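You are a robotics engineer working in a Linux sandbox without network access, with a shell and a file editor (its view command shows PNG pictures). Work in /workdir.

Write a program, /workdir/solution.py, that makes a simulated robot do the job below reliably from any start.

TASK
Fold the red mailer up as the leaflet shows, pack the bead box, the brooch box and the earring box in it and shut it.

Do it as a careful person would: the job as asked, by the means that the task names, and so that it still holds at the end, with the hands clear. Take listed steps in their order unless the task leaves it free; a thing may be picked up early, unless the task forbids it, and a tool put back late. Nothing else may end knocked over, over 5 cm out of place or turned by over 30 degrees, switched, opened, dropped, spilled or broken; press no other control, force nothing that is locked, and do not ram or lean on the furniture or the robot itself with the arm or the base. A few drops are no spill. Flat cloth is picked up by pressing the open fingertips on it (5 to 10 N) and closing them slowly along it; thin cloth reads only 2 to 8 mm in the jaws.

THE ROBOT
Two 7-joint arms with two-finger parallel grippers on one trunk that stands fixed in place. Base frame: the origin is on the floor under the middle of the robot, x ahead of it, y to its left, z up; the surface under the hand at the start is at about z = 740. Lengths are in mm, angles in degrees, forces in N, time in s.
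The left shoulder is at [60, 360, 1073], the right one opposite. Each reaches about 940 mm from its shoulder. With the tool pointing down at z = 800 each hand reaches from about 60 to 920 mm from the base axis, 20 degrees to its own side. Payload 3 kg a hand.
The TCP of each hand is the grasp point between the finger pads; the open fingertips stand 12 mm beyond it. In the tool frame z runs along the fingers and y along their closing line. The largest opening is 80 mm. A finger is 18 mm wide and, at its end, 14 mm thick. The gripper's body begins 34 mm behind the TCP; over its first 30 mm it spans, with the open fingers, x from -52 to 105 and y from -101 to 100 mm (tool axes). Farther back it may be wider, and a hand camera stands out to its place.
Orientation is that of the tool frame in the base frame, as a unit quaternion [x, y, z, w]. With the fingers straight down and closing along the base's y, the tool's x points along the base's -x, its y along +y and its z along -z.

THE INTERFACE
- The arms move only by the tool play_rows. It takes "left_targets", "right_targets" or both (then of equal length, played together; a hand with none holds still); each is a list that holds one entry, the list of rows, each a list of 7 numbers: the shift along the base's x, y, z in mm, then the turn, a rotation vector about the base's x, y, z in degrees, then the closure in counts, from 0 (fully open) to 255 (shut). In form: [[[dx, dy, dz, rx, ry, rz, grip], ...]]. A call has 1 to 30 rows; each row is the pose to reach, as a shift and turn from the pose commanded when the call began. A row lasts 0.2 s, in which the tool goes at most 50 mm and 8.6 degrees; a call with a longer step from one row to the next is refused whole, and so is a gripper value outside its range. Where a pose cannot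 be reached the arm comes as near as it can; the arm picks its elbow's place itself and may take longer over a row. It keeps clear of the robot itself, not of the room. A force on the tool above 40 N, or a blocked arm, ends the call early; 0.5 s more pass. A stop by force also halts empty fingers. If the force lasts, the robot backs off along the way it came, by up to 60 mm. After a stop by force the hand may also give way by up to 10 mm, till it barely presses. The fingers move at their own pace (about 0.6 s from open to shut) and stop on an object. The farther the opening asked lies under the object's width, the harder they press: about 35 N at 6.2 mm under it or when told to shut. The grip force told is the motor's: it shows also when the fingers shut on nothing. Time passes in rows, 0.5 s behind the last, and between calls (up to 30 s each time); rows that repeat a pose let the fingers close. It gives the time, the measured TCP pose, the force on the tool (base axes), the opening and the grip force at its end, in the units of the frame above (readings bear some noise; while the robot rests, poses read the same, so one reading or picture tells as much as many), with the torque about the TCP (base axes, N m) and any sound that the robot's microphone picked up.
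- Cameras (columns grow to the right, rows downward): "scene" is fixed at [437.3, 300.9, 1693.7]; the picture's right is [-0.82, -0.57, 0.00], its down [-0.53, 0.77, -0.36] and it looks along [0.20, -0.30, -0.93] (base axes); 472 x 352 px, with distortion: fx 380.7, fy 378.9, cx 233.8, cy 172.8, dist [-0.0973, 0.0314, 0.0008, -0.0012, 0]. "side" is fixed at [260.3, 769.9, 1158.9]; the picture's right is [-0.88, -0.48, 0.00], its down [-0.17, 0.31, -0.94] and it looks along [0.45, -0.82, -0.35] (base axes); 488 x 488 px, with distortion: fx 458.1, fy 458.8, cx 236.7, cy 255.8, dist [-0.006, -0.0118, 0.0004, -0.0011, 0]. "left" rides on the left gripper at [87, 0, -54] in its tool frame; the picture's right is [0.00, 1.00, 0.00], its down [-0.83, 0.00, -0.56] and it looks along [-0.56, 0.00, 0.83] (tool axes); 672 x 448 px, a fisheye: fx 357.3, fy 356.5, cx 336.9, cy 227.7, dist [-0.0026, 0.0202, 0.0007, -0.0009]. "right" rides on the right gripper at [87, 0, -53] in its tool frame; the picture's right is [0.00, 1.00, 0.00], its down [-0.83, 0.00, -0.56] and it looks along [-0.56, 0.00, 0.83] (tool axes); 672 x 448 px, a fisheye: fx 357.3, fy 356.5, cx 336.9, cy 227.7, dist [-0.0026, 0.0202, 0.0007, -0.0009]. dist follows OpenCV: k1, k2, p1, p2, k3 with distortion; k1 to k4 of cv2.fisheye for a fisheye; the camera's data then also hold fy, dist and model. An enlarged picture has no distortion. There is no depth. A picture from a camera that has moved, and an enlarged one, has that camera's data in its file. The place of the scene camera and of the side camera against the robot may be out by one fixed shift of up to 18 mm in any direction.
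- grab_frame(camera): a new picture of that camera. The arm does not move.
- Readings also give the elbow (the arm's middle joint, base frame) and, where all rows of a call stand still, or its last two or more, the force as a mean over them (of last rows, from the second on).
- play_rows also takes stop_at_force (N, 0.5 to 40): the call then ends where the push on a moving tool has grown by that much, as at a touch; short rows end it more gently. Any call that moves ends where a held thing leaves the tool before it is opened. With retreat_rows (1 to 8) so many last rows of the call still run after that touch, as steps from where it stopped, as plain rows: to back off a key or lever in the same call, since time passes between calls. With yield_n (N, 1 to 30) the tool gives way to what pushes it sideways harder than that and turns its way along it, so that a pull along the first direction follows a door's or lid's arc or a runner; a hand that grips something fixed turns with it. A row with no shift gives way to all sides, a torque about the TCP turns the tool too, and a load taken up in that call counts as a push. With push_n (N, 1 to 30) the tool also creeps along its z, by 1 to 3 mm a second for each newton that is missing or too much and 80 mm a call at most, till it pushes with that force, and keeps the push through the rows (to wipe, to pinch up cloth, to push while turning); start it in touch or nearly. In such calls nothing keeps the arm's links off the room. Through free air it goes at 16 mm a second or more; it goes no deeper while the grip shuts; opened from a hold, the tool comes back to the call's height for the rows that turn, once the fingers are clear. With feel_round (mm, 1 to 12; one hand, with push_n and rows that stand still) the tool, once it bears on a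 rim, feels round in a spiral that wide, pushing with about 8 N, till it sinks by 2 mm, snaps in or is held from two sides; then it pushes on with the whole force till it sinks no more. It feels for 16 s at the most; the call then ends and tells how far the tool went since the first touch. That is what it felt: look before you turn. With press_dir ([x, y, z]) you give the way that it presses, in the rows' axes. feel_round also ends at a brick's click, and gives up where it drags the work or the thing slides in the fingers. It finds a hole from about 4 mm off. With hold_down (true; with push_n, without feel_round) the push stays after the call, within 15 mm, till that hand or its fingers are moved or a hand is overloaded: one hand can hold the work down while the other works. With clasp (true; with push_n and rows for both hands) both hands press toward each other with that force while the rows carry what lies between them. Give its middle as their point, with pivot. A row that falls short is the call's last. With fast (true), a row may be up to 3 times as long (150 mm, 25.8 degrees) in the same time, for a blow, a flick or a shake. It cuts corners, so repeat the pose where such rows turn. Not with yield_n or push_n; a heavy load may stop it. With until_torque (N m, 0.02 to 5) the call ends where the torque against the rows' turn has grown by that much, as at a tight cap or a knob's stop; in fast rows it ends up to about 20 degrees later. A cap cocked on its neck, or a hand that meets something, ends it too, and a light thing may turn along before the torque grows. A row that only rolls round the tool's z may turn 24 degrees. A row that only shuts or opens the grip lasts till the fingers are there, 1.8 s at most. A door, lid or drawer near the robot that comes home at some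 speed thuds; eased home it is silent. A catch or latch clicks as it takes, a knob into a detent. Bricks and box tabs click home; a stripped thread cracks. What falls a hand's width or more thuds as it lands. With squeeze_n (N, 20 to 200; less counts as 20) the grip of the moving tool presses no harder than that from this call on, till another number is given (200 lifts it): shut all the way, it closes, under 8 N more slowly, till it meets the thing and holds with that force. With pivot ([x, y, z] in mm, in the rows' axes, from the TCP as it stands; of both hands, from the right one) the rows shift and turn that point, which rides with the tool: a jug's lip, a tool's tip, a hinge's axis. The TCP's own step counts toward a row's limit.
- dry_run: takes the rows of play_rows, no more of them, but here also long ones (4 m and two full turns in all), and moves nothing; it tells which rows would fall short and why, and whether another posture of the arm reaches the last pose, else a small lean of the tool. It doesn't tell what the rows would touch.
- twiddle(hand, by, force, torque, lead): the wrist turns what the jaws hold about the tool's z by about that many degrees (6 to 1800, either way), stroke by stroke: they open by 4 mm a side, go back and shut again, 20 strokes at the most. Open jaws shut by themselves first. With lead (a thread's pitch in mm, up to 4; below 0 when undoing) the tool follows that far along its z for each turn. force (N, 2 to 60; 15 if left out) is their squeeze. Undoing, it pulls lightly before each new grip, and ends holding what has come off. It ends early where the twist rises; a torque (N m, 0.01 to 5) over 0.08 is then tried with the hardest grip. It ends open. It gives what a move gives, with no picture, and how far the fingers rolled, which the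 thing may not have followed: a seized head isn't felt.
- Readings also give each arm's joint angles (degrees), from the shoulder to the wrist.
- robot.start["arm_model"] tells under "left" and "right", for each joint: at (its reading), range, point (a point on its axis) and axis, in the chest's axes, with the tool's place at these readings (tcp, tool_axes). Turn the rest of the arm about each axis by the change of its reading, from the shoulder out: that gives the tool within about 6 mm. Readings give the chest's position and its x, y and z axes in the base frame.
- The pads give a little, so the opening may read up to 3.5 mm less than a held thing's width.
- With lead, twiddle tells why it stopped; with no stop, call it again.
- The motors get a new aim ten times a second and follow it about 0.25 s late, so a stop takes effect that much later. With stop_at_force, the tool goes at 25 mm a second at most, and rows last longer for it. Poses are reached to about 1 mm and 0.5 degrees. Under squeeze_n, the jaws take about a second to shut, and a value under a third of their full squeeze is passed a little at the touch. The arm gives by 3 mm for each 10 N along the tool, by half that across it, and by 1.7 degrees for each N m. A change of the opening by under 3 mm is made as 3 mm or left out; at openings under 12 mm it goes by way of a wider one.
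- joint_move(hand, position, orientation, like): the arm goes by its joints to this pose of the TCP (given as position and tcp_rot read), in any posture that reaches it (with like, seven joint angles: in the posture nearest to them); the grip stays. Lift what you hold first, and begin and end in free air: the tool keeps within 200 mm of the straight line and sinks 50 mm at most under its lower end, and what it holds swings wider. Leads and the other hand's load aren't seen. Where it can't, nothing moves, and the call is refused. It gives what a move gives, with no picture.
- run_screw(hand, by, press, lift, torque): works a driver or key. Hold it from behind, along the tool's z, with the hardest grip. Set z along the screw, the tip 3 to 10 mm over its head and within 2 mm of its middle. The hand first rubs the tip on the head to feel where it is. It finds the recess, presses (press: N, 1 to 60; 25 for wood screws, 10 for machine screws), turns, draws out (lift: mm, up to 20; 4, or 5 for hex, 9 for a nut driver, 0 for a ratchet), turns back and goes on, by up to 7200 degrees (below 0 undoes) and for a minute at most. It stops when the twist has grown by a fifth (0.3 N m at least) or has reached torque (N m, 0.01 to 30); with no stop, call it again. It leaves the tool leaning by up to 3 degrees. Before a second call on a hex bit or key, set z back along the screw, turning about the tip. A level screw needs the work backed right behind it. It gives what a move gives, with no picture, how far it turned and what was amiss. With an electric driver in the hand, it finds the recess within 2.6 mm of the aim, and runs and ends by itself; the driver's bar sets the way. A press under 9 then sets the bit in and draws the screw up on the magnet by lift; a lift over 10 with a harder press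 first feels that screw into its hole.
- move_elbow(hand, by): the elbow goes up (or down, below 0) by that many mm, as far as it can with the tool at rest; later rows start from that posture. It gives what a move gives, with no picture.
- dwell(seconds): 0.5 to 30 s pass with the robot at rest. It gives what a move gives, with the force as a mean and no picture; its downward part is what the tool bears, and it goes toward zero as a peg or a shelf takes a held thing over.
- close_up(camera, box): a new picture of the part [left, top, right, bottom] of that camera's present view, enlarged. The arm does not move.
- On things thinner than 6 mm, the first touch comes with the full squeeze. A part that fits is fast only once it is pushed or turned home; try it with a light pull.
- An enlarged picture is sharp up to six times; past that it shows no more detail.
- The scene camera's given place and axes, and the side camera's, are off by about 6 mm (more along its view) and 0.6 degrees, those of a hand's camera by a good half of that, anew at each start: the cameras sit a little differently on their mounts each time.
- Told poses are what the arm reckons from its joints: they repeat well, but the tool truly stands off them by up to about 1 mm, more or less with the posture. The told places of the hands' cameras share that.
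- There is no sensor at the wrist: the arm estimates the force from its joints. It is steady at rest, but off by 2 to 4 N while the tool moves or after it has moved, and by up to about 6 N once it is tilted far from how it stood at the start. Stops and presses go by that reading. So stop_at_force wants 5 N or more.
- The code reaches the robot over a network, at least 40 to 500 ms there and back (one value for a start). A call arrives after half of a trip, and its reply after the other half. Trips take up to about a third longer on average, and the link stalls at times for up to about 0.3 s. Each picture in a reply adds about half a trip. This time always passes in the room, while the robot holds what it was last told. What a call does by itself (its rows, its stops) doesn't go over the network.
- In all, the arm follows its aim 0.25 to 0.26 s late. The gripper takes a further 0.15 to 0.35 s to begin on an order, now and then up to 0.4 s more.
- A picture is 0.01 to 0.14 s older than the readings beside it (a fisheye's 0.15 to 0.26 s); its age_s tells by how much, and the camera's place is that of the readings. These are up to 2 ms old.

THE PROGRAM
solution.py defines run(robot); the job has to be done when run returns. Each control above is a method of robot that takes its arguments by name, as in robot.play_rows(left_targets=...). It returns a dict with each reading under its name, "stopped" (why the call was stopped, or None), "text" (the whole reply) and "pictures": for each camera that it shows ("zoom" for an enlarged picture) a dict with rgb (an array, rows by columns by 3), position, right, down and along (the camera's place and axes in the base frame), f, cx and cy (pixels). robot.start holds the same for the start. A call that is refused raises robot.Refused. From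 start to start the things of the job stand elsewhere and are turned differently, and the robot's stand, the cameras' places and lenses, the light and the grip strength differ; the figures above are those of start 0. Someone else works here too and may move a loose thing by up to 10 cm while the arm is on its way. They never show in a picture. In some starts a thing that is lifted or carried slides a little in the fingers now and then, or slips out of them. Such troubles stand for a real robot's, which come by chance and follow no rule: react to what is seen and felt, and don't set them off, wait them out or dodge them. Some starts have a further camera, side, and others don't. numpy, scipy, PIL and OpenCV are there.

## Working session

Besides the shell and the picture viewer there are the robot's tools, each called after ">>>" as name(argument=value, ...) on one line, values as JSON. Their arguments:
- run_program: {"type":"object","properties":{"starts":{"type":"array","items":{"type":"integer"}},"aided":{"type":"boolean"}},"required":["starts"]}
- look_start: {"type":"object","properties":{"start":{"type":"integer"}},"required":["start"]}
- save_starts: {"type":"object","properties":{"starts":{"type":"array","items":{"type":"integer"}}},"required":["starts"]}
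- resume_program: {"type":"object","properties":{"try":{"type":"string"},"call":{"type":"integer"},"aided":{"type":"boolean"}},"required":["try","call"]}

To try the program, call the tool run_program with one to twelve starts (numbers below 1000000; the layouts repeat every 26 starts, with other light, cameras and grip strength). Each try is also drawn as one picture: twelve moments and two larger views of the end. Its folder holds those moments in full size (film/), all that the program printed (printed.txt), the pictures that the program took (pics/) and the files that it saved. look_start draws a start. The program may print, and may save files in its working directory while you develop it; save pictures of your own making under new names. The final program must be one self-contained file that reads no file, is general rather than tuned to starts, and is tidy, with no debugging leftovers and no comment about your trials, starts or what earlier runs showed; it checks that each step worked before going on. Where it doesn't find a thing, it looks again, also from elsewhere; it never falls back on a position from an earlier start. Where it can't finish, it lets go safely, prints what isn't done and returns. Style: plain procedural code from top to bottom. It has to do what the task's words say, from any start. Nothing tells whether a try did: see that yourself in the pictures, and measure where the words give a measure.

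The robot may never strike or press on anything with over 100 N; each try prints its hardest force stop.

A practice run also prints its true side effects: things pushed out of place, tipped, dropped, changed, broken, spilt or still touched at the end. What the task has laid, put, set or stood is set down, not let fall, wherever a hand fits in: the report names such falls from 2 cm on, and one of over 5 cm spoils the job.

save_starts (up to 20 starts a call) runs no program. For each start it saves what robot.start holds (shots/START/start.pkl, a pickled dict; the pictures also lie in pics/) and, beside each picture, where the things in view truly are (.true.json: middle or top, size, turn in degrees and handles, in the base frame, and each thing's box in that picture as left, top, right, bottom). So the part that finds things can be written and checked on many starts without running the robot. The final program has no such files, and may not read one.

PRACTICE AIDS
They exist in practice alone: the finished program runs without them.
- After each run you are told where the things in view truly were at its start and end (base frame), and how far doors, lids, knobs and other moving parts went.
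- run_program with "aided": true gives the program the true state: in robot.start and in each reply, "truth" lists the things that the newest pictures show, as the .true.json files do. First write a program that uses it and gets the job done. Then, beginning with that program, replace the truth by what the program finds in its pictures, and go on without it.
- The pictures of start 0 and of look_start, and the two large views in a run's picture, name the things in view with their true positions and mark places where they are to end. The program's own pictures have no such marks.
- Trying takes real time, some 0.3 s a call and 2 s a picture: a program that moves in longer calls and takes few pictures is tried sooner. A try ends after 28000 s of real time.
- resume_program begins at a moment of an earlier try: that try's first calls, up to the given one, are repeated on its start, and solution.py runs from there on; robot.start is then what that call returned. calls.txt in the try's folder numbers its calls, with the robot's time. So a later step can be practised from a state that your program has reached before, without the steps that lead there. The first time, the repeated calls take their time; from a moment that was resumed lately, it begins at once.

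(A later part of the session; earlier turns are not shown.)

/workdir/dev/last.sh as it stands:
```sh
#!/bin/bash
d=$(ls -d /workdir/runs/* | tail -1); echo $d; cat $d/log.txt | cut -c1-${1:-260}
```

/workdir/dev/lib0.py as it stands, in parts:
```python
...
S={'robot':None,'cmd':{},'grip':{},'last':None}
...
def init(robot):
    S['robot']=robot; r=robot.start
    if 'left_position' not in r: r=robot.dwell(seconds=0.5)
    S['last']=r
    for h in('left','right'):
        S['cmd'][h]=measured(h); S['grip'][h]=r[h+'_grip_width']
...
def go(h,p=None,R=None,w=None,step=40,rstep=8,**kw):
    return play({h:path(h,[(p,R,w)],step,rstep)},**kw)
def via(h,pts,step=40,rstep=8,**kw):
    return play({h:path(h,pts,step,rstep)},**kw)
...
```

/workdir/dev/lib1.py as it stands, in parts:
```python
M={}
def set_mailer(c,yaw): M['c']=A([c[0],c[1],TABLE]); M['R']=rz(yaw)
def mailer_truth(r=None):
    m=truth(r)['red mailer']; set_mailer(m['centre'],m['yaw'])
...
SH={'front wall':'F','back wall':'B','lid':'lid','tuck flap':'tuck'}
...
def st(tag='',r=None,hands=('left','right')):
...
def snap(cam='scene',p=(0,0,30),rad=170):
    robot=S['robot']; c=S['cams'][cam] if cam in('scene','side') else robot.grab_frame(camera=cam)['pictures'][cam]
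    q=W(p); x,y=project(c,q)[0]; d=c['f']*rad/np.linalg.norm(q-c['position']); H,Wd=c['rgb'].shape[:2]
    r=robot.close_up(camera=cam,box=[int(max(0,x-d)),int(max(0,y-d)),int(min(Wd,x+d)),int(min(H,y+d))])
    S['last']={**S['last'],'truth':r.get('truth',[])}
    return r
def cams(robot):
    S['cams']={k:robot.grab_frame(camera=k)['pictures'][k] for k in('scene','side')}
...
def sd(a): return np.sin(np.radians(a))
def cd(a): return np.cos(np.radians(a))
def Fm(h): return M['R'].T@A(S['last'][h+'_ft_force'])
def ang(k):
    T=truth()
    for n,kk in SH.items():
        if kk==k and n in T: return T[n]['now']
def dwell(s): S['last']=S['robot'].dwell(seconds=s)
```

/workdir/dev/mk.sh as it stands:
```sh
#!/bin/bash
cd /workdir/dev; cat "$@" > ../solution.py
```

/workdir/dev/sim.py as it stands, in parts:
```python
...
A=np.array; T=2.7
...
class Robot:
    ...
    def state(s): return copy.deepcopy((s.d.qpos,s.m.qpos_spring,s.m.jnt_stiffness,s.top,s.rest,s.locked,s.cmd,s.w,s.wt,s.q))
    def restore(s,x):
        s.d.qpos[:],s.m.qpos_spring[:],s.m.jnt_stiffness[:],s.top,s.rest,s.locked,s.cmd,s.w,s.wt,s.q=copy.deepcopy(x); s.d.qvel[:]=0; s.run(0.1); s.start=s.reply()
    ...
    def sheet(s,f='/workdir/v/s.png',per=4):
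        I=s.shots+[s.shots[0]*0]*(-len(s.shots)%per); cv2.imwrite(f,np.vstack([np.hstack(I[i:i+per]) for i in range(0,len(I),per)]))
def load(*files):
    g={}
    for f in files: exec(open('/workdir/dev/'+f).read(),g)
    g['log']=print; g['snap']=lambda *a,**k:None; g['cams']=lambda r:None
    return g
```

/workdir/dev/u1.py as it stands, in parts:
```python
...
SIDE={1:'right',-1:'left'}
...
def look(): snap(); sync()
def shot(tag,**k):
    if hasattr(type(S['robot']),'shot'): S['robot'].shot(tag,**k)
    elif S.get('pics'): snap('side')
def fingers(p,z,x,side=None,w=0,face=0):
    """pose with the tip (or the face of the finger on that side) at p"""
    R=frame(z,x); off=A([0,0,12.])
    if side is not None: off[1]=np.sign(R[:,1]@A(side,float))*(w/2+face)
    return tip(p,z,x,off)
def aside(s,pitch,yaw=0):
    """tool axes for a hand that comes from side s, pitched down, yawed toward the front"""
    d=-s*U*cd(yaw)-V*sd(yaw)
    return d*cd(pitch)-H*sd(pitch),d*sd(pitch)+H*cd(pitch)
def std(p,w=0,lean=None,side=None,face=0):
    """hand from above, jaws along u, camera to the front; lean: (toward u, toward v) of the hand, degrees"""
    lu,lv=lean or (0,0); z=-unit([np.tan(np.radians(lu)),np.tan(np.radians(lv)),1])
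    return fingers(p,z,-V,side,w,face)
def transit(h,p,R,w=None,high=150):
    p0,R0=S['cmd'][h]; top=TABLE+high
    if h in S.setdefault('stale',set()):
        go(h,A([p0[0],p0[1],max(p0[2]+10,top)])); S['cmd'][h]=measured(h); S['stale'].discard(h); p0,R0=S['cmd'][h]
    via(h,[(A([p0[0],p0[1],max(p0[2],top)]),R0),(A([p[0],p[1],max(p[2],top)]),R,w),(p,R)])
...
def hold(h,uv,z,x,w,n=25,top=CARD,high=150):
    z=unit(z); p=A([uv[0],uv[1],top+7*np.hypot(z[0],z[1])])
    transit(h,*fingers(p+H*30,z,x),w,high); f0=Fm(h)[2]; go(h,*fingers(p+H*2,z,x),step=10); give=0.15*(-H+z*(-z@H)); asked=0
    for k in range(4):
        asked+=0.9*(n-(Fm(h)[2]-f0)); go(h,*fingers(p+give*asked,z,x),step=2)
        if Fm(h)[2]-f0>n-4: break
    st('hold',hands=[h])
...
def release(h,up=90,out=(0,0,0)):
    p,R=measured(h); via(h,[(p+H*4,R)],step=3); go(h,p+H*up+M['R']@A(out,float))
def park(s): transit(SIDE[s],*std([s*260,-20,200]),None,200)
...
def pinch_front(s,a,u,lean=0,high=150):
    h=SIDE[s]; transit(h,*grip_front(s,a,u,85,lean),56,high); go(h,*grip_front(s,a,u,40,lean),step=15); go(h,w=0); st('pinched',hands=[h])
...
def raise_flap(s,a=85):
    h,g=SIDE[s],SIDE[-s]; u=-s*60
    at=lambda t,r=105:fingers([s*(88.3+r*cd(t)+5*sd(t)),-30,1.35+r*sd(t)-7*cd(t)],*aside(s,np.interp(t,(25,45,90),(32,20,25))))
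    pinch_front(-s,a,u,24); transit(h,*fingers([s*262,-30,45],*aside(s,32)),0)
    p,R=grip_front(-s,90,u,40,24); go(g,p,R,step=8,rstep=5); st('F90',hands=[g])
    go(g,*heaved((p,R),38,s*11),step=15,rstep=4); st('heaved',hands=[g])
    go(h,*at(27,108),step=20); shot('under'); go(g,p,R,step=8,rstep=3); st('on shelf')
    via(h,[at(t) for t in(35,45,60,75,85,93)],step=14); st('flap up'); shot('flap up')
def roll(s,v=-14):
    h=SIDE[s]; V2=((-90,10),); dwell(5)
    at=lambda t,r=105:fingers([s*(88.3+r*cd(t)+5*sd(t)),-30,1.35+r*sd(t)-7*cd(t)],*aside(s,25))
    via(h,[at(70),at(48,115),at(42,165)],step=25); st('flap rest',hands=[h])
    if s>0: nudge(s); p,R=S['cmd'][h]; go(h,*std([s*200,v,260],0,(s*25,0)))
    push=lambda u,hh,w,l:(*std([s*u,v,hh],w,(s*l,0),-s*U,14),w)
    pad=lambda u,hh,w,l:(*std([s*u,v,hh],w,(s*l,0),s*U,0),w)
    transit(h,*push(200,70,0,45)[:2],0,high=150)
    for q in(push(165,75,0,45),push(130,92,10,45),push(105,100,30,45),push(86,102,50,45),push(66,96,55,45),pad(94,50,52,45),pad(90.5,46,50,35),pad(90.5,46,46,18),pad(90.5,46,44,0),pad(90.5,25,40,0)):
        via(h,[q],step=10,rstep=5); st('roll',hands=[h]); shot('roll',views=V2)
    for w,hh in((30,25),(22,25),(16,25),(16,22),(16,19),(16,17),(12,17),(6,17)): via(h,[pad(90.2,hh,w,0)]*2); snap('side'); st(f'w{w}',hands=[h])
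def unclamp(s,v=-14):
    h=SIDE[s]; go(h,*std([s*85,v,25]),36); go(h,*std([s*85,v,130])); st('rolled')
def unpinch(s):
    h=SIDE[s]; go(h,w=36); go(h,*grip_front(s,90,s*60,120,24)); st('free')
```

```bash
cd /workdir; grep -A8 "ears done" runs/020_start9/log.txt | cut -c1-200; grep -n "" runs/023_start9/calls.txt | sed -n 118,135p | cut -c1-160; ls runs/023_start9/film
```

```text
ears done t257 l:-149,-1,43 F-1,-1,-3 w20 r:260,-19,201 F-2,2,1 w76  M0,-0,2 y-92 F=71 B=74 Lfe=80 Lbe=78
pinched t269 l:-60,-55,42 F1,-1,2 w3  M-1,-1,1 y-92 F=85 B=74 Lfe=80 Lbe=78 Rfe=75 Rbe=82
F90 t275 l:-60,-51,42 F-1,-2,-2 w3  M-2,-1,2 y-93 F=90 B=74 Lfe=80 Lbe=78 Rfe=75
heaved t276 l:-67,-51,67 F-0,-1,-2 w3  M0,-2,31 y-93 F=82 B=74 Lfe=80 Lbe=78 Lo=6 Rfe=75
on shelf t279 l:-59,-51,44 F-1,-2,2 w3 r:187,-29,44 F1,3,1 w0  M0,-0,3 y-93 F=88 B=74 Lfe=80 Lbe=78 Rfe=75 Rbe=82 Ro=20 Rt=9 Ri=7
flap up t282 l:-61,-51,42 F-1,-1,1 w3 r:88,-29,107 F3,1,1 w0  M-2,-1,2 y-92 F=90 Lfe=80 Lbe=78 Rfe=89 Rbe=88 Ro=86 Rt=7 Ri=6
flap rest t290 r:214,-30,106 F-0,3,2 w0  M-2,-1,2 y-92 F=90 B=74 Lfe=80 Lbe=78 Ro=46
roll t296 r:175,-14,65 F-0,1,1 w0  M-2,-1,2 y-92 F=90 B=74 Lfe=80 Lbe=78 Rfe=86 Rbe=83 Ro=45
roll t298 r:144,-13,79 F2,1,0 w10  M-2,-1,2 y-92 F=90 Lfe=80 Lbe=78 Rfe=87 Rbe=83 Ro=64
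118:118 269.2 s play_rows
119:119 270.3 s play_rows
120:120 271.8 s play_rows
121:121 273.4 s play_rows
122:122 278.3 s play_rows
123:123 279.2 s play_rows
124:124 280.5 s play_rows
125:125 282.0 s play_rows
126:126 283.5 s play_rows
127:127 286.7 s play_rows
128:128 292.4 s dwell
129:129 294.5 s play_rows
130:130 299.5 s play_rows
131:131 302.0 s play_rows
132:132 304.1 s play_rows
133:133 306.0 s play_rows
134:134 308.2 s play_rows
135:135 309.7 s play_rows
00_158s.png
01_158s.png
02_179s.png
03_190s.png
04_201s.png
05_225s.png
06_238s.png
07_269s.png
08_283s.png
09_300s.png
10_333s.png
11_349s.png
```

```bash
cd /workdir; sed -n 108,118p runs/023_start9/calls.txt | tr '\n' ';'; cd dev; cat > e8.py <<'E'
def run(robot):
    init(robot); cams(robot); set_mailer((590,-171),-92); look(); dwell(1)
    raise_flap(1); roll(1); snap('side'); unclamp(1); park(1); unpinch(-1); park(-1); look(); st('end')
E
./mk.sh lib0.py lib1.py u1.py e8.py
```

```text
108 236.0 s play_rows;109 238.1 s play_rows;110 242.9 s play_rows;111 251.5 s dwell;112 254.0 s play_rows;113 254.2 s close_up;114 255.9 s play_rows;115 257.2 s play_rows;116 261.7 s play_rows;117 261.9 s close_up;118 269.2 s play_rows;
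```

>>> resume_program(try="023_start9", call=117, aided=true)

```text
start 9: the program ran to its end; ended at 350 s after 55 calls; force stops 0; side effects: none; picture: runs/024_start9/film.png
truly, at the start (base frame, mm): red mailer middle [593.0, -130.0, 741.0], turned -87.0 degrees; bead box middle [564.0, 173.0, 754.0], turned 173.0 degrees; red mailer inside top [597.0, -130.0, 743.0], turned -87.0 degrees; brooch box middle [580.0, 250.0, 754.0], turned 168.0 degrees; earring box middle [596.0, 326.0, 754.0], turned 164.0 degrees; red mailer right back ear middle [680.0, -234.0, 741.0], turned to 0.0 degrees (shut 90.0, open 0.0); red mailer right outer wall middle [599.0, -250.0, 741.0], turned to -0.0 degrees (shut 90.0, open 0.0); red mailer back wall middle [677.0, -126.0, 741.0], turned to -0.0 degrees (shut 90.0, open 0.0); red mailer right wall top middle [601.0, -285.0, 741.0], turned to -0.0 degrees (shut 90.0, open 0.0); red mailer right inner wall middle [603.0, -319.0, 741.0], turned to -0.0 degrees (shut 90.0, open 0.0); red mailer right lid wing middle [762.0, -222.0, 741.0], turned to 0.0 degrees (shut 90.0, open 0.0); red mailer right front ear middle [517.0, -242.0, 741.0], turned to -0.0 degrees (shut 90.0, open 0.0); red mailer lid middle [758.0, -122.0, 741.0], turned to -0.0 degrees (shut 90.0, open 0.0); red mailer front wall middle [511.0, -134.0, 741.0], turned to 0.0 degrees (shut 90.0, open 0.0); red mailer left back ear middle [670.0, -19.0, 741.0], turned to 0.0 degrees (shut 90.0, open 0.0); red mailer left outer wall middle [588.0, -10.0, 741.0], turned to -0.0 degrees (shut 90.0, open 0.0)
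truly, at the end (base frame, mm): red mailer middle [588.0, -170.0, 741.0], turned -92.0 degrees; bead box middle [564.0, 173.0, 754.0], turned 173.0 degrees; red mailer inside top [592.0, -170.0, 743.0], turned -92.0 degrees; brooch box middle [580.0, 250.0, 754.0], turned 168.0 degrees; earring box middle [596.0, 326.0, 754.0], turned 164.0 degrees; red mailer right lid wing middle [637.0, -272.0, 854.0], turned to 0.4 degrees (shut 90.0, open 0.0); red mailer left lid wing middle [646.0, -72.0, 854.0], turned to 0.1 degrees (shut 90.0, open 0.0); red mailer left inner wall middle [596.0, 19.0, 744.0], turned to 1.1 degrees (shut 90.0, open 0.0); red mailer right wall top middle [585.0, -255.0, 805.0], turned to 84.9 degrees (shut 90.0, open 0.0); red mailer left wall top middle [595.0, -15.0, 742.0], turned to 1.1 degrees (shut 90.0, open 0.0); red mailer left front ear middle [563.0, -79.0, 772.0], turned to 78.9 degrees (shut 90.0, open 0.0); red mailer right outer wall middle [585.0, -258.0, 773.0], turned to 89.6 degrees (shut 90.0, open 0.0); red mailer right front ear middle [556.0, -254.0, 772.0], turned to 89.4 degrees (shut 90.0, open 0.0); red mailer left back ear middle [622.0, -81.0, 772.0], turned to 76.1 degrees (shut 90.0, open 0.0); red mailer right inner wall middle [585.0, -251.0, 774.0], turned to 94.4 degrees (shut 90.0, open 0.0); red mailer left outer wall middle [593.0, -50.0, 742.0], turned to 0.6 degrees (shut 90.0, open 0.0)
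truly, parts that move: red mailer right back ear turns from 90 (shut) to 0 (open) degrees: 0 at the start, -0.9 to 137.2 on the way, 89.4 at the end; red mailer right outer wall turns from 90 (shut) to 0 (open) degrees: -0 at the start, -0.9 to 90.4 on the way, 89.6 at the end; red mailer back wall turns from 90 (shut) to 0 (open) degrees: -0 at the start, -0 to 88.5 on the way, 88.5 at the end; red mailer right wall top turns from 90 (shut) to 0 (open) degrees: -0 at the start, -0.6 to 88.1 on the way, 84.9 at the end; red mailer right inner wall turns from 90 (shut) to 0 (open) degrees: -0 at the start, -0.1 to 95.6 on the way, 94.4 at the end; red mailer right lid wing turns from 90 (shut) to 0 (open) degrees: 0 at the start, 0 to 0.5 on the way, 0.4 at the end; red mailer right front ear turns from 90 (shut) to 0 (open) degrees: -0 at the start, -0.6 to 135 on the way, 89.4 at the end; red mailer lid turns from 90 (shut) to 0 (open) degrees: -0 at the start, -0 to 1.6 on the way, 1 at the end
```

```bash
cd /workdir/dev; ./last.sh 200
```

```text
/workdir/runs/024_start9
pinched t275 l:-60,-55,42 F-3,-2,1 w3  M-1,-1,2 y-92 F=85 B=74 Lfe=79 Lbe=76 Rfe=80 Rbe=81
F90 t281 l:-60,-52,42 F-0,-1,-1 w3  M-1,-1,2 y-92 F=90 B=74 Lfe=79 Lbe=76 Rfe=80
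heaved t282 l:-66,-51,68 F-2,-2,-2 w3  M1,-2,32 y-92 F=82 B=74 Lfe=79 Lbe=76 Lo=6 Rfe=80
on shelf t285 l:-61,-50,42 F-2,-0,1 w3 r:187,-30,44 F1,1,-1 w0  M-1,0,2 y-92 F=90 B=74 Lfe=79 Lbe=76 Rfe=80 Rbe=81 Ro=22 Rt=8 Ri=6
flap up t288 l:-60,-52,42 F-2,-1,2 w3 r:88,-30,107 F3,2,-1 w0  M-1,-1,2 y-92 F=90 Lfe=79 Lbe=76 Rfe=89 Rbe=88 Ro=87 Rt=7 Ri=6
flap rest t296 r:215,-30,107 F-0,3,2 w0  M-1,-1,2 y-92 F=90 B=74 Lfe=79 Lbe=76 Ro=46
nudged t304 r:46,65,199 F-1,3,-0 w0  M-1,-2,2 y-92 F=90 B=88 Lfe=79 Lbe=76
B up t306 r:46,113,241 F-1,-1,-1 w0  M-1,-2,2 y-92 F=90 B=84 Lfe=79 Lbe=76 Rfe=85
roll t312 r:176,-14,65 F-0,3,0 w0  M-1,-1,2 y-92 F=90 Lfe=79 Lbe=76 Rfe=85 Rbe=81 Ro=45
roll t313 r:144,-14,79 F1,1,-0 w10  M-1,-1,2 y-92 F=90 Lfe=79 Lbe=76 Rfe=87 Rbe=84 Ro=64
roll t315 r:126,-14,80 F3,-0,0 w30  M-1,-1,2 y-92 F=90 Lfe=79 Lbe=76 Rfe=89 Rbe=87 Ro=79
roll t316 r:114,-13,75 F1,0,1 w50  M-1,-1,2 y-92 F=90 Lfe=79 Lbe=76 Rfe=89 Rbe=89 Ro=89
roll t317 r:96,-14,67 F3,1,2 w55  M-2,-1,2 y-92 F=90 Lfe=79 Lbe=76 Rfe=90 Rbe=90 Ro=90 Rt=23 Ri=13
roll t319 r:77,-14,69 F3,2,2 w52  M-2,-1,2 y-92 F=90 Lfe=79 Lbe=76 Rfe=90 Rbe=90 Ro=90 Rt=44 Ri=11
roll t320 r:70,-14,61 F2,-0,2 w49  M-2,-1,1 y-92 F=90 B=81 Lfe=79 Lbe=76 Rfe=90 Rbe=90 Ro=90 Rt=68 Ri=10
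roll t322 r:69,-13,55 F1,1,4 w46  M-1,-1,1 y-92 F=90 B=81 Lfe=79 Lbe=76 Rfe=90 Rbe=90 Ro=90 Rt=77 Ri=23
roll t324 r:69,-14,47 F-1,1,4 w43  M-1,-2,1 y-92 F=90 B=82 Lfe=79 Lbe=76 Rfe=90 Rbe=90 Ro=90 Rt=81 Ri=41
roll t326 r:71,-14,25 F-2,0,3 w40  M-1,-2,1 y-92 F=90 B=83 Lfe=79 Lbe=76 Rfe=90 Rbe=90 Ro=90 Rt=85 Ri=60
w30 t327 r:75,-14,25 F-3,-1,1 w30  M-1,-2,1 y-92 F=90 B=83 Lfe=79 Lbe=76 Rfe=89 Rbe=89 Ro=89 Rt=87 Ri=67
w22 t329 r:79,-14,25 F-4,-0,0 w23  M-1,-2,1 y-92 F=90 B=83 Lfe=79 Lbe=76 Rfe=89 Rbe=89 Ro=89 Rt=88 Ri=76
w16 t330 r:82,-14,26 F-5,-1,2 w18  M0,-2,2 y-92 F=90 B=83 Lfe=79 Lbe=76 Rfe=89 Rbe=89 Ro=89 Rt=81 Ri=87
w16 t332 r:81,-14,26 F-4,-3,7 w18  M0,-2,1 y-92 F=90 B=83 Lfe=79 Lbe=76 Rfe=89 Rbe=89 Ro=89 Rt=81 Ri=88
w16 t333 r:81,-13,25 F-4,-5,16 w18  M0,-2,1 y-92 F=90 B=83 Lfe=79 Lbe=76 Rfe=89 Rbe=89 Ro=89 Rt=80 Ri=88
w16 t334 r:81,-13,25 F-4,-5,16 w18  M0,-2,1 y-92 F=90 B=83 Lfe=79 Lbe=76 Rfe=89 Rbe=89 Ro=89 Rt=80 Ri=89
  ! 336.3 heard: click stopped in row 2 (right hand): the held thing left the tool; the commanded pose is now the measured one
w12 t336 r:85,-13,22 F-3,-0,-1 w10  M-0,-1,2 y-92 F=90 B=88 Lfe=79 Lbe=76 Rfe=89 Rbe=89 Ro=90 Rt=84 Ri=96
w6 t338 r:85,-13,21 F-7,0,7 w9  M0,-2,1 y-92 F=90 B=88 Lfe=79 Lbe=76 Rfe=89 Rbe=89 Ro=90 Rt=86 Ri=95
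rolled t341 l:-59,-52,42 F-1,-1,-2 w3 r:85,-14,130 F-1,1,-2 w36  M0,-2,2 y-92 F=90 Lfe=79 Lbe=76 Rfe=89 Ro=90 Rt=85 Ri=94
free t346 l:-60,-51,122 F-2,-2,-2 w36 r:260,-20,200 F-2,1,0 w36  M0,-2,1 y-92 F=90 B=88 Lfe=79 Lbe=76 Rfe=89 Rt=85
end t350 l:-260,-18,201 F0,-1,-2 w36 r:260,-19,200 F-2,2,-0 w36  M0,-0,1 y-92 Lfe=79 Lbe=76 Rfe=89 Ro=90 Rt=85 Ri=94
```

```bash
cd /workdir/dev; python3 - <<'E'
s=open('u1.py').read()
s=s.replace("""    for w,hh in((30,25),(22,25),(16,25),(16,22),(16,19),(16,17),(12,17),(6,17)): via(h,[pad(90.2,hh,w,0)]*2); snap('side'); st(f'w{w}',hands=[h])
""","""    for w,hh in((30,24),(22,23),(16,23),(12,23),(6,23)): via(h,[pad(90.2,hh,w,0)]*2); st(f'w{w}',hands=[h])
""")
s+='''
TOP=65.7; HINGE=64.4
def hold_wall(s,n=28): hold(SIDE[s],(s*82,0),*aside(s,12),56,n,TOP+2,130)
def off_wall(s): release(SIDE[s],25,(s*70,0,0))
def fold_wing(s,hh=128,gap=10,vl=51.5):
    h=SIDE[s]; ax=aside(s,6)
    def push(e,extra=0,d=43):
        off=1.4+extra; return (*fingers([s*(77+d*cd(e)+off*sd(e)),vl-d*sd(e)+off*cd(e),hh],*ax,-V,0,14),0)
    def jaws(u,front,rear): return (*fingers([s*u,vl+(rear-front)/2,hh],*ax),front+rear)
    p,R,w=push(0,14); out=M['R']@U*s
    transit(h,p+out*45,R,0,130); via(h,[(p,R,w)],step=20)
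    via(h,[push(e) for e in(0,10,20,32,45,60,75,90)],step=6); st('wing',hands=[h]); shot('wing')
    via(h,[jaws(78.5,34,10)]*3+[jaws(66,34,6),jaws(55,32,3),jaws(48,24,1.4),jaws(45,gap-1.4,1.4),jaws(45,gap-1.4,1.4)],step=5); st('wing shut',hands=[h]); shot('wing shut'); dwell(8)
    via(h,[jaws(48,24,4),jaws(55,34,8),jaws(85,34,8),jaws(150,34,8)],step=12); st('wing rest',hands=[h])
def on_tuck(a,t,r,off=0):
    """point r along the tuck and off outside it, lid at a, tuck at t"""
    return A([0,51.5-99.4*sd(a)-r*sd(a+t)+off*cd(a+t),HINGE+99.4*cd(a)+r*cd(a+t)+off*sd(a+t)])
def crease_tuck(s=1,u=15,deep=80):
    h=SIDE[s]; at=lambda t,r=34:fingers(on_tuck(0,t,r)+U*s*u,V*sd(t)-H*cd(t),s*U)
    transit(h,*at(0,80),44,240); go(h,*at(0),step=15); go(h,w=0); st('tuck pinched',hands=[h])
    via(h,[at(t) for t in np.linspace(10,deep,8)],step=8,rstep=5); st('tuck bent',hands=[h]); shot('tuck'); dwell(4)
    via(h,[at(t) for t in(70,60,50,44)],step=8,rstep=5); go(h,w=30); go(h,*at(44,90)); st('tuck rest',hands=[h])
def shut(s=1,u=15):
    h=SIDE[s]; V2=((-20,12),)
    def at(a,t,r=45): return std(on_tuck(a,t,r,1.4)+A([s*u,-7*sd(np.clip(a+t-90,-60,90)*1.5),-2*(a+t>130)]))
    p,R=at(0,30); transit(h,p+H*15,R,50,240)
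    for a,t in((0,45),(3,62),(8,76),(16,82),(26,86),(36,92),(45,101),(52,110),(57,113)):
        via(h,[at(a,t)],step=7); st(f'a{a}t{t}',hands=[h]); shot(f'a{a}',views=V2)
    for v,hh in((-51,68),(-63,67.5),(-63,50)):
        via(h,[std([s*u,v,hh])],step=5); st('in',hands=[h]); shot('in',views=V2)
    off_wall(-s)
    for v,hh in((-63,35),(-63,24),(-63,20)):
        via(h,[std([s*u,v,hh])],step=5); st('down',hands=[h]); shot('down',views=V2)
    dwell(8); go(h,*std([s*u,-65,40]),step=8); go(h,*std([s*u,-70,160])); dwell(3); st('shut'); shot('shut',views=V2)
'''
open('u1.py','w').write(s)
E
cat > l8.py <<'E'
import sim,time,pickle,re,sys
g=sim.load('lib0.py','lib1.py','u1.py'); globals().update(g)
r=sim.Robot((590,-171),-92,ik=True); x,cmd,grip=pickle.load(open('A.pkl','rb')); r.restore(x); init(r); S['cmd'],S['grip']=cmd,grip; mailer_truth(); look()
for s in(1,-1): raise_flap(s); roll(s); unclamp(s); park(s); unpinch(-s); park(-s); look(); st('end')
pickle.dump((r.state(),S['cmd'],S['grip']),open('B.pkl','wb'))
E
python3 l8.py | tail -32 | cut -c1-170
cat > l10.py <<'E'
import sim,time,pickle,re,sys
g=sim.load('lib0.py','lib1.py','u1.py'); globals().update(g)
r=sim.Robot((590,-171),-92,ik=True); x,cmd,grip=pickle.load(open('B.pkl','rb')); r.restore(x); init(r); S['cmd'],S['grip']=cmd,grip; mailer_truth(); look()
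for k in list(SH):
    if 'ear' in k or 'outer' in k or 'top' in k or 'inner' in k: del SH[k]
hold_wall(1); fold_wing(-1); off_wall(1); look(); hold_wall(-1); fold_wing(1); crease_tuck(); shut(); r.sheet(per=6)
E
python3 l10.py | cut -c1-190
```

```text
F90 t77 r:60,-52,41 F0,-0,0 w3  M0,0,1 y-92 F=90 B=84 Lfe=77 Lbe=75 Rfe=89 Rbe=89 Ro=89 Rt=90 Ri=90
heaved t78 r:67,-52,67 F0,0,-1 w3  M-0,-0,33 y-92 F=84 B=84 Lfe=77 Lbe=75 Rfe=89 Rbe=89 Ro=90 Rt=90 Ri=90
on shelf t81 l:-187,-30,44 F-1,-0,-1 w0 r:61,-51,44 F1,0,8 w3  M-4,0,11 y-92 F=90 B=84 Lfe=77 Lbe=75 Lo=12 Lt=5 Li=5 Rfe=89 Rbe=89 Ro=90 Rt=90 Ri=90
flap up t84 l:-88,-30,106 F-2,-0,-1 w-0 r:61,-51,43 F4,3,7 w3  M-4,1,12 y-92 F=89 B=84 Lfe=89 Lbe=89 Lo=87 Rfe=89 Rbe=89 Ro=90 Rt=90 Ri=90
flap rest t91 l:-214,-30,107 F-0,-0,0 w0  M-4,0,10 y-92 F=90 B=84 Lfe=85 Lbe=80 Lo=46 Rfe=89 Rbe=89 Ro=90 Rt=90 Ri=90
roll t96 l:-175,-14,65 F0,0,-0 w-0  M-4,0,9 y-92 F=90 B=84 Lfe=85 Lbe=80 Lo=46 Rfe=89 Rbe=89 Ro=90 Rt=90 Ri=90
roll t98 l:-144,-14,79 F-1,0,0 w10  M-4,0,9 y-92 F=90 B=84 Lfe=87 Lbe=83 Lo=59 Rfe=89 Rbe=89 Ro=90 Rt=90 Ri=90
roll t98 l:-126,-14,80 F-1,0,0 w30  M-4,0,9 y-92 F=90 B=84 Lfe=88 Lbe=87 Lo=76 Rfe=89 Rbe=89 Ro=90 Rt=90 Ri=90
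roll t99 l:-114,-14,75 F-2,0,0 w50  M-4,0,10 y-92 F=90 B=84 Lfe=89 Lbe=89 Lo=88 Rfe=89 Rbe=89 Ro=90 Rt=90 Ri=90
roll t100 l:-98,-14,68 F-12,2,4 w54  M-2,0,10 y-92 F=90 B=84 Lfe=90 Lbe=92 Lo=91 Lt=30 Li=8 Rfe=89 Rbe=89 Ro=90 Rt=90 Ri=90
roll t101 l:-77,-14,70 F-6,0,3 w52  M-1,1,7 y-93 F=90 B=84 Lfe=90 Lbe=90 Lo=91 Lt=56 Li=8 Rfe=89 Rbe=89 Ro=90 Rt=90 Ri=90
roll t102 l:-71,-14,61 F-4,0,3 w50  M1,0,2 y-92 F=90 B=84 Lfe=90 Lbe=90 Lo=91 Lt=69 Li=8 Rfe=89 Rbe=89 Ro=90 Rt=90 Ri=90
roll t103 l:-69,-14,54 F-3,-0,4 w46  M2,0,2 y-92 F=90 B=84 Lfe=90 Lbe=90 Lo=91 Lt=89 Li=9 Rfe=89 Rbe=89 Ro=89 Rt=90 Ri=90
  ! 104.6 hands near 9 ('body', 'blk')
roll t105 l:-69,-14,48 F-1,-0,6 w44  M2,0,2 y-92 F=90 B=84 Lfe=90 Lbe=90 Lo=91 Lt=97 Li=20 Rfe=89 Rbe=89 Ro=89 Rt=90 Ri=90
  ! 105.7 hands near 5 ('body', 'blk')
roll t106 l:-70,-14,26 F1,0,4 w40  M1,0,2 y-92 F=90 B=84 Lfe=90 Lbe=90 Lo=90 Lt=97 Li=46 Rfe=89 Rbe=89 Ro=89 Rt=90 Ri=90
  ! 106.6 hands near 9 ('body', 'blk')
w30 t107 l:-75,-14,25 F3,-0,2 w30  M1,0,2 y-92 F=90 B=85 Lfe=89 Lbe=89 Lo=90 Lt=96 Li=58 Rfe=89 Rbe=89 Ro=89 Rt=90 Ri=90
  ! 107.5 hands near 13 ('body', 'blk')
w22 t108 l:-79,-14,24 F3,-0,3 w22  M1,0,2 y-92 F=90 B=85 Lfe=89 Lbe=89 Lo=90 Lt=96 Li=68 Rfe=89 Rbe=89 Ro=89 Rt=90 Ri=90
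  ! 108.4 hands near 16 ('body', 'blk')
w16 t108 l:-82,-14,23 F3,-1,2 w16  M1,0,2 y-92 F=90 B=85 Lfe=89 Lbe=89 Lo=89 Lt=96 Li=76 Rfe=89 Rbe=89 Ro=89 Rt=90 Ri=90
  ! 109.3 click left hands near 19 ('body', 'blk')
w12 t109 l:-84,-14,23 F-0,-0,0 w12  M1,0,2 y-92 F=90 B=85 Lfe=89 Lbe=89 Lo=90 Lt=90 Li=90 Rfe=89 Rbe=89 Ro=89 Rt=90 Ri=90
  ! 110.2 hands near 20 ('body', 'blk')
w6 t110 l:-86,-14,23 F6,-1,1 w9  M-0,0,2 y-92 F=90 B=85 Lfe=89 Lbe=89 Lo=89 Lt=91 Li=91 Rfe=89 Rbe=89 Ro=89 Rt=90 Ri=90
  ! 110.9 hands near 20 ('body', 'blk')
  ! 112.0 hands near 19 ('body', 'blk')
rolled t112 l:-85,-14,130 F-0,0,0 w36 r:60,-52,41 F-0,-0,-0 w3  M1,-0,2 y-92 F=89 B=85 Lfe=89 Lbe=89 Lo=90 Lt=90 Li=90 Rfe=89 Rbe=89 Ro=89 Rt=90 Ri=90
free t116 l:-260,-20,200 F-0,0,-0 w36 r:60,-51,121 F0,0,0 w36  M1,1,1 y-92 F=89 B=85 Lfe=89 Lbe=89 Lo=90 Lt=90 Li=90 Rfe=89 Rbe=89 Ro=90 Rt=90 Ri=90
end t120 l:-262,-18,200 F-0,0,-0 w36 r:258,-25,200 F-0,0,0 w36  M0,0,1 y-91 F=89 B=85 Lfe=89 Lbe=89 Lo=90 Lt=90 Li=90 Rfe=89 Rbe=89 Ro=90 Rt=90 Ri=90
hold t9 r:82,0,71 F1,0,26 w56  M-6,2,1 y-88 F=88 B=85
  ! 18.7 hit {'left lid wing/left body': 15.9}
wing t19 l:-85,23,130 F-22,2,8 w-1  M-9,-4,8 y-86 F=88 B=91 lid=33 Lw=10 Rw=-4
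  ! 21.6 hit {'left lid wing/left body': 40.3} force left row 11 [ 0. 47. 19.]
wing shut t22 l:-73,37,133 F-12,1,5 w35  M-2,-2,12 y-86 F=88 B=91 lid=37 Lw=14 Rw=-4
  ! 30.7 hit {'left lid wing/left body': 43.1} force left row 2 [ 4. 43. 18.]
wing rest t31 l:-61,42,131 F-9,2,4 w28  M9,1,12 y-88 F=88 B=91 lid=34 Lw=22 Rw=-5
  ! 33.0 hit {'left lid wing/left body': 6.8}
  ! off right 22.7
  ! 33.9 hit {'left lid wing/left body': 0.2}
  ! 35.4 hit {'left lid wing/left body': 0.7}
hold t37 l:-80,-1,78 F1,-6,30 w56  M9,-36,2 y-63 F=87 B=91 lid=80 Lw=-6 Rw=-11
wing t44 r:78,22,128 F-0,-0,-0 w-0  M9,-36,4 y-63 F=87 B=91 lid=82 Lw=-8 Rw=-12
  ! 47.8 hit {'right lid wing/right blk': 3.6}
wing shut t48 r:45,48,128 F0,0,0 w10  M9,-36,5 y-63 F=87 B=91 lid=82 Lw=-8 Rw=-12
wing rest t58 r:150,38,128 F0,0,0 w42  M9,-37,8 y-63 F=87 B=91 lid=82 Lw=-9 Rw=-12
tuck pinched t68 r:15,51,198 F-0,-0,-0 w0  M9,-37,10 y-63 F=86 B=91 lid=82 Lw=-9 Rw=-12
  ! 72.2 IK {'right': (169, 43, [88, 72, -60, 157, 15, -31, -26], 926)} hit {'lid/right body': 2.5}
tuck bent t72 r:15,17,170 F1,-2,3 w-0  M9,-37,9 y-63 F=86 B=91 lid=86 Lw=-12 Rw=-14
  ! 78.3 IK {'right': (19, 5, [70, 28, -58, 149, -16, -31, -54], 1012)}
tuck rest t80 r:15,-11,229 F-0,-0,0 w30  M9,-37,10 y-63 F=86 B=91 lid=82 Lw=-10 Rw=-12
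a0t45 t85 r:15,27,197 F-0,0,-0 w50  M9,-37,11 y-63 F=86 B=91 lid=82 Lw=-10 Rw=-12
a3t62 t87 r:15,10,184 F0,0,-0 w50  M9,-37,11 y-63 F=86 B=91 lid=82 Lw=-10 Rw=-12
a8t76 t88 r:15,-6,169 F0,0,-0 w50  M9,-37,11 y-63 F=86 B=91 lid=82 Lw=-10 Rw=-12
a16t82 t89 r:15,-22,155 F0,0,-0 w50  M9,-37,12 y-63 F=86 B=91 lid=82 Lw=-10 Rw=-12
a26t86 t90 r:15,-38,138 F0,0,-0 w50  M9,-37,12 y-63 F=86 B=91 lid=82 Lw=-10 Rw=-12
a36t92 t92 r:15,-49,118 F0,0,-0 w50  M9,-37,12 y-63 F=85 B=91 lid=82 Lw=-10 Rw=-12
a45t101 t93 r:15,-52,96 F0,0,-0 w50  M9,-37,12 y-63 F=85 B=91 lid=82 Lw=-10 Rw=-12
a52t110 t94 r:15,-49,82 F2,-1,3 w50  M9,-37,10 y-62 F=85 B=91 lid=86 Lw=-13 Rw=-15
a57t113 t95 r:15,-47,74 F2,1,4 w50  M5,-38,4 y-62 F=85 B=91 lid=86 Lw=-11 Rw=-15
  ! 96.0 hands near 29 ('cam', 'body')
in t96 r:16,-51,70 F3,2,6 w50  M4,-41,2 y-63 F=85 B=91 lid=86 Lw=-10 Rw=-15
in t97 r:15,-63,69 F0,1,6 w50  M4,-48,1 y-67 F=85 B=91 lid=86 Lw=-10 Rw=-15
  ! 98.4 force right row 3 [-1.  9. 52.]
in t98 r:13,-63,68 F-3,1,7 w50  M3,-48,1 y-67 F=85 B=91 lid=87 Lw=-11 Rw=-15
  ! 99.5 hands near 29 ('body', 'body')
  ! 101.5 force right row 2 [-1.  7. 47.]
down t102 r:13,-63,68 F-1,0,7 w50  M3,-48,1 y-67 F=85 B=91 lid=87 Lw=-15 Rw=-15
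  ! 102.6 force right row 2 [-2.  6. 48.]
down t103 r:13,-63,68 F-0,1,7 w50  M3,-48,1 y-67 F=85 B=91 lid=88 Lw=-15 Rw=-16
  ! 103.7 force right row 2 [-1.  6. 48.]
down t104 r:13,-63,68 F-1,0,7 w50  M3,-49,1 y-67 F=85 B=91 lid=88 Lw=-15 Rw=-16
  ! 112.6 force right row 1 [ 4.  8. 45.]
shut t117 l:-146,-1,102 F-0,0,0 w56 r:15,-70,158 F0,-0,0 w50  M3,-48,1 y-67 F=84 B=91 lid=50 Lw=9
```

```bash
cd /workdir/dev; python3 - <<'E'
s=open('u1.py').read()
s=s.replace("def hold_wall(s,n=28): hold(SIDE[s],(s*82,0),*aside(s,12),56,n,TOP+2,130)",
'''def hold_wall(s,n=28):
    h=SIDE[s]; ax=aside(s,2); at=lambda u,hh:fingers([s*u,0,TOP+9+hh],*ax)
    transit(h,*at(135,6),56,130); go(h,*at(82,4),step=12); f0=Fm(h)[2]; asked=0
    for k in range(4):
        asked+=0.9*(n-(Fm(h)[2]-f0)); go(h,*at(82,-0.15*asked),step=2)
        if Fm(h)[2]-f0>n-4: break
    st('hold',hands=[h])''')
s=s.replace("def off_wall(s): release(SIDE[s],25,(s*70,0,0))","def off_wall(s): release(SIDE[s],2,(s*80,0,0))")
s=s.replace("at=lambda t,r=34:fingers(on_tuck(0,t,r)+U*s*u,V*sd(t)-H*cd(t),s*U)","at=lambda t,back=0:fingers(on_tuck(0,t,31+back*cd(55))+U*s*(u+back*sd(55)),(V*sd(t)-H*cd(t))*cd(55)-s*U*sd(55),H*cd(t)-V*sd(t))")
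s=s.replace("def crease_tuck(s=1,u=15,deep=80)","def crease_tuck(s=1,u=46,deep=80)").replace("transit(h,*at(0,80),44,240)","transit(h,*at(0,55),44,240)").replace("go(h,*at(44,90))","go(h,*at(44,60))")
open('u1.py','w').write(s)
s=open('l10.py').read()
s=s[:s.index('hold_wall(1)')]+"hold_wall(-1); crease_tuck(); fold_wing(1); off_wall(-1); look(); hold_wall(1); fold_wing(-1); shut(-1); r.sheet(per=6)\n"
open('l10.py','w').write(s)
E
python3 l10.py | cut -c1-190
```

```text
hold t9 l:-82,-0,74 F0,0,27 w56  M1,1,1 y-91 F=88 B=85
  ! 14.5 force right row 3 [  1. -33.  40.]
tuck pinched t15 r:62,52,210 F3,1,4 w0  M-1,9,3 y-85 F=87 B=87 tuck=25
  ! 20.5 hit {'left lid wing/left body': 17.2, 'right outer wall/right body': 2.1, 'right wall top/right body': 0.4}
tuck bent t20 r:49,19,170 F15,-3,7 w0  M-7,-2,8 y-93 F=87 B=83 tuck=103 Lw=16
  ! 27.2 hit {'left lid wing/left body': 10.8}
  ! 27.9 hit {'left lid wing/left body': 10.0}
  ! 28.8 hit {'left lid wing/left body': 0.4}
tuck rest t29 r:94,6,210 F0,-0,0 w30  M-4,3,3 y-90 F=87 B=83 tuck=56 Lw=8
  ! 32.2 hit {'left lid wing/left body': 5.1}
  ! 36.1 hit {'left lid wing/left body': 6.7}
wing t36 r:78,22,127 F3,-1,1 w0  M-12,-1,1 y-92 F=87 B=83 tuck=56 Lw=12 Rw=78
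  ! 40.0 hit {'left lid wing/left body': 30.2}
wing shut t40 r:56,48,130 F40,2,13 w10  M-21,-3,3 y-93 F=87 B=84 tuck=56 Lw=11 Rw=90
  ! 50.7 hit {'left lid wing/left body': 27.3}
wing rest t51 r:149,38,127 F0,0,0 w42  M-14,-3,1 y-95 F=87 B=84 tuck=56 Lw=14 Rw=51
  ! 51.8 hit {'left lid wing/left body': 1.7}
hold t60 r:81,-0,59 F-0,-0,0 w56  M-16,-0,1 y-93 F=87 B=86 tuck=56 Lw=8 Rw=51
  ! 66.6 hit {'left lid wing/left body': 15.3}
wing t67 l:-86,23,134 F-21,5,10 w-1  M-9,-7,6 y-89 F=86 B=91 lid=26 tuck=56 Lw=11 Rw=50
  ! 69.1 hit {'left lid wing/left body': 21.4} force left row 9 [ 9. 44. 22.]
wing shut t69 l:-80,39,136 F-7,2,3 w38  M-3,-9,6 y-88 F=86 B=91 lid=24 tuck=56 Lw=15 Rw=51
  ! 78.2 hit {'left lid wing/left body': 39.2} force left row 2 [13. 50. 25.]
wing rest t78 l:-64,43,133 F-7,2,3 w28  M11,-6,6 y-92 F=86 B=91 lid=24 tuck=56 Lw=24 Rw=51
  ! 83.5 hit {'left lid wing/left body': 1.5}
a0t45 t85 l:-13,27,196 F0,-0,-0 w50  M-6,-21,1 y-84 F=86 B=90 lid=12 tuck=56 Lw=11 Rw=51
a3t62 t86 l:-13,10,183 F0,-0,-0 w50  M-6,-21,1 y-84 F=86 B=90 lid=12 tuck=56 Lw=11 Rw=51
a8t76 t87 l:-13,-6,169 F-0,-0,1 w50  M-7,-21,1 y-84 F=86 B=90 lid=14 tuck=61 Lw=11 Rw=51
a16t82 t89 l:-12,-23,157 F4,-2,10 w50  M-8,-21,2 y-84 F=86 B=91 lid=22 tuck=67 Lw=11 Rw=51
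a26t86 t90 l:-11,-39,148 F14,-3,34 w49  M-8,-21,2 y-85 F=86 B=91 lid=32 tuck=69 Lw=11 Rw=39
  ! 90.7 force left row 0 [ -3. -17.  43.]
a36t92 t91 l:-10,-41,148 F2,3,8 w50  M-8,-21,2 y-85 F=86 B=91 lid=33 tuck=60 Lw=11 Rw=35
a45t101 t93 l:-15,-53,95 F0,-1,6 w50  M-19,4,1 y-86 F=86 B=91 lid=71 tuck=59 Lw=-4 Rw=-4
a52t110 t94 l:-15,-49,80 F-1,-1,5 w50  M-20,11,1 y-86 F=86 B=91 lid=80 tuck=59 Lw=-10 Rw=-11
a57t113 t95 l:-16,-48,72 F-2,-2,8 w50  M-21,13,1 y-86 F=89 B=91 lid=84 tuck=54 Lw=-13 Rw=-14
in t96 l:-15,-51,69 F1,0,11 w50  M-21,13,4 y-86 F=91 B=91 lid=86 tuck=51 Lw=-14 Rw=-15
in t97 l:-15,-64,67 F4,-1,8 w49  M-21,12,12 y-86 F=91 B=91 lid=86 tuck=51 Lw=-14 Rw=-15
  ! 98.1 force left row 3 [-14.  -5.  54.]
in t98 l:-14,-66,67 F-1,-2,9 w50  M-21,11,13 y-86 F=91 B=91 lid=86 tuck=50 Lw=-14 Rw=-16
  ! off right 20.8
  ! 102.0 force left row 2 [-12.  -2.  46.]
down t102 l:-14,-66,67 F-1,-2,8 w50  M-21,11,14 y-86 F=91 B=91 lid=86 tuck=51 Lw=-14 Rw=-16
  ! 103.1 force left row 2 [-13.  -1.  46.]
down t103 l:-14,-67,66 F-1,-2,9 w50  M-21,11,15 y-86 F=91 B=91 lid=86 tuck=50 Lw=-14 Rw=-16
  ! 104.2 force left row 2 [-13.  -1.  45.]
down t104 l:-14,-68,66 F-1,-2,9 w50  M-21,11,15 y-86 F=91 B=91 lid=86 tuck=50 Lw=-14 Rw=-16
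  ! 113.3 force left row 2 [-19.  -5.  61.]
shut t117 l:-15,-70,157 F-0,0,0 w50 r:183,-2,59 F0,-0,0 w56  M-18,12,1 y-88 F=89 B=88 lid=35 tuck=56 Lw=11 Rw=34
```

```bash
cd /workdir/dev; python3 - <<'E'
s=open('u1.py').read()
s=s.replace("ax=aside(s,2); at=lambda u,hh:fingers([s*u,0,TOP+9+hh],*ax)","ax=aside(s,8); at=lambda u,hh:fingers([s*u,0,TOP+9+hh],*ax)")
s=s.replace("def fold_wing(s,hh=128,gap=10,vl=51.5):\n    h=SIDE[s]; ax=aside(s,6)","def lid_v(hh):\n    snap('scene',(0,50,100)); b=ang('B') or 89; a=ang('lid') or 0; return 51.5+63*cd(b)+(hh-HINGE)*cd(b+a)\ndef fold_wing(s,hh=128,gap=10):\n    h=SIDE[s]; ax=aside(s,6); vl=lid_v(hh)")
s=s.replace("[jaws(78.5,34,10)]*3+[jaws(66,34,6),","[jaws(78.5,34,24)]*3+[jaws(70,34,20),jaws(64,34,8),")
s=s.replace("h=SIDE[s]; at=lambda t,back=0:fingers(on_tuck(0,t,31+back*cd(55))+","h=SIDE[s]; dv=lid_v(190)-51.5; at=lambda t,back=0:fingers(on_tuck(0,t,31+back*cd(55))+V*dv+").replace("transit(h,*at(0,55),44,240)","transit(h,*at(0,55),64,240)")
open('u1.py','w').write(s)
s=open('l10.py').read()
s=s[:s.index('hold_wall(-1)')]+"pinch_front(-1,90,-60,24); crease_tuck(); fold_wing(1); unpinch(-1); park(-1); look(); hold_wall(1); fold_wing(-1); shut(-1); r.sheet(per=6)\n"
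open('l10.py','w').write(s)
E
python3 l10.py | cut -c1-190
```

```text
pinched t6 l:-60,-52,41 F-0,-0,0 w3  M-1,0,1 y-91 F=90 B=85
tuck pinched t12 r:46,69,195 F-1,-1,-0 w3  M-1,0,1 y-91 F=90 B=84 tuck=5
tuck bent t18 r:46,39,169 F-1,-2,0 w3  M-1,1,1 y-91 F=90 B=84 tuck=84
tuck rest t26 r:95,24,211 F0,-0,0 w30  M-0,-0,1 y-91 F=90 B=84 tuck=46
  ! 33.2 hit {'lid/left body': 1.9, 'left lid wing/left body': 0.3}
wing t33 r:80,36,128 F4,-0,2 w0  M-2,2,3 y-90 F=90 B=89 tuck=46 Rw=82
  ! 37.3 hit {'lid/left body': 1.6, 'left lid wing/left body': 1.2}
wing shut t37 r:47,62,129 F6,0,3 w11  M-3,4,5 y-87 F=90 B=87 tuck=46 Rw=159
wing rest t48 r:150,53,128 F0,0,0 w42  M0,-0,4 y-91 F=90 B=85 tuck=46 Rw=92
  ! 49.6 hit {'tuck flap/left body': 0.1}
free t50 l:-60,-52,121 F-0,-0,-0 w36 r:150,53,128 F0,0,-0 w42  M0,6,5 y-95 F=89 B=85 tuck=45 Rw=92
hold t58 r:82,-0,74 F-1,-0,27 w56  M0,0,1 y-98 F=88 B=85 tuck=46 Rw=92
wing t68 l:-80,34,128 F-5,-1,2 w0  M0,0,5 y-98 F=88 B=91 tuck=46 Lw=78 Rw=92
wing shut t72 l:-47,60,128 F-5,-1,1 w11  M0,1,7 y-98 F=88 B=85 tuck=46 Lw=163 Rw=92
wing rest t83 l:-150,50,128 F-0,-0,0 w42  M-0,2,3 y-99 F=88 B=84 tuck=46 Lw=94 Rw=92
a0t45 t90 l:-15,27,197 F-2,-1,3 w50  M0,2,3 y-99 F=88 B=84 tuck=63 Lw=94 Rw=92
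a3t62 t91 l:-15,10,185 F-2,-0,3 w50  M0,2,3 y-99 F=88 B=85 lid=4 tuck=73 Lw=94 Rw=92
a8t76 t92 l:-15,-6,170 F-3,-1,3 w50  M0,2,3 y-99 F=88 B=89 lid=5 tuck=83 Lw=94 Rw=92
a16t82 t94 l:-16,-22,156 F-4,-0,4 w50  M0,2,3 y-99 F=88 B=91 lid=11 tuck=88 Lw=94 Rw=92
a26t86 t95 l:-16,-38,139 F-3,-1,4 w50  M0,2,2 y-99 F=88 B=91 lid=22 tuck=90 Lw=94 Rw=92
a36t92 t96 l:-15,-49,119 F-3,-2,4 w50  M1,2,2 y-99 F=88 B=91 lid=34 tuck=94 Lw=94 Rw=92
a45t101 t97 l:-15,-52,97 F-3,-3,4 w50  M1,2,2 y-99 F=88 B=91 lid=44 tuck=102 Lw=94 Rw=92
a52t110 t98 l:-15,-49,82 F-3,-4,3 w50  M1,2,2 y-99 F=88 B=91 lid=51 tuck=111 Lw=94 Rw=92
  ! 99.4 hit {'lid/left body': 0.7}
a57t113 t99 l:-15,-48,73 F-3,-4,3 w50  M1,2,1 y-99 F=88 B=89 lid=58 tuck=111 Lw=94 Rw=92
in t100 l:-15,-51,69 F-3,-3,3 w50  M1,2,1 y-99 F=88 B=89 lid=61 tuck=107 Lw=94 Rw=92
in t101 l:-15,-63,68 F-0,-2,2 w50  M1,2,1 y-99 F=84 B=91 lid=57 tuck=98 Lw=94 Rw=92
  ! off left 13.4
in t103 l:-15,-64,63 F0,-5,45 w50  M1,2,1 y-99 F=84 B=91 lid=57 tuck=99 Lw=94 Rw=92
  ! 103.4 force left row 0 [-5.  1. 45.]
  ! 106.0 hit {'lid/left blk': 1.6}
down t106 l:-15,-63,36 F-0,-1,2 w50  M2,16,1 y-99 F=88 B=91 lid=74 tuck=81 Lw=94 Rw=92
  ! 107.1 hit {'lid/left blk': 1.5}
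down t107 l:-15,-63,25 F-0,-1,2 w50  M1,19,1 y-99 F=90 B=91 lid=81 tuck=74 Lw=94 Rw=92
  ! 107.8 hit {'lid/left blk': 1.7}
down t108 l:-15,-63,21 F-0,-1,3 w50  M1,19,1 y-99 F=91 B=91 lid=83 tuck=72 Lw=94 Rw=92
shut t121 l:-15,-70,160 F-0,0,0 w50 r:162,0,76 F0,0,0 w56  M1,23,1 y-98 F=89 B=91 lid=48 tuck=59 Lw=94 Rw=92
```

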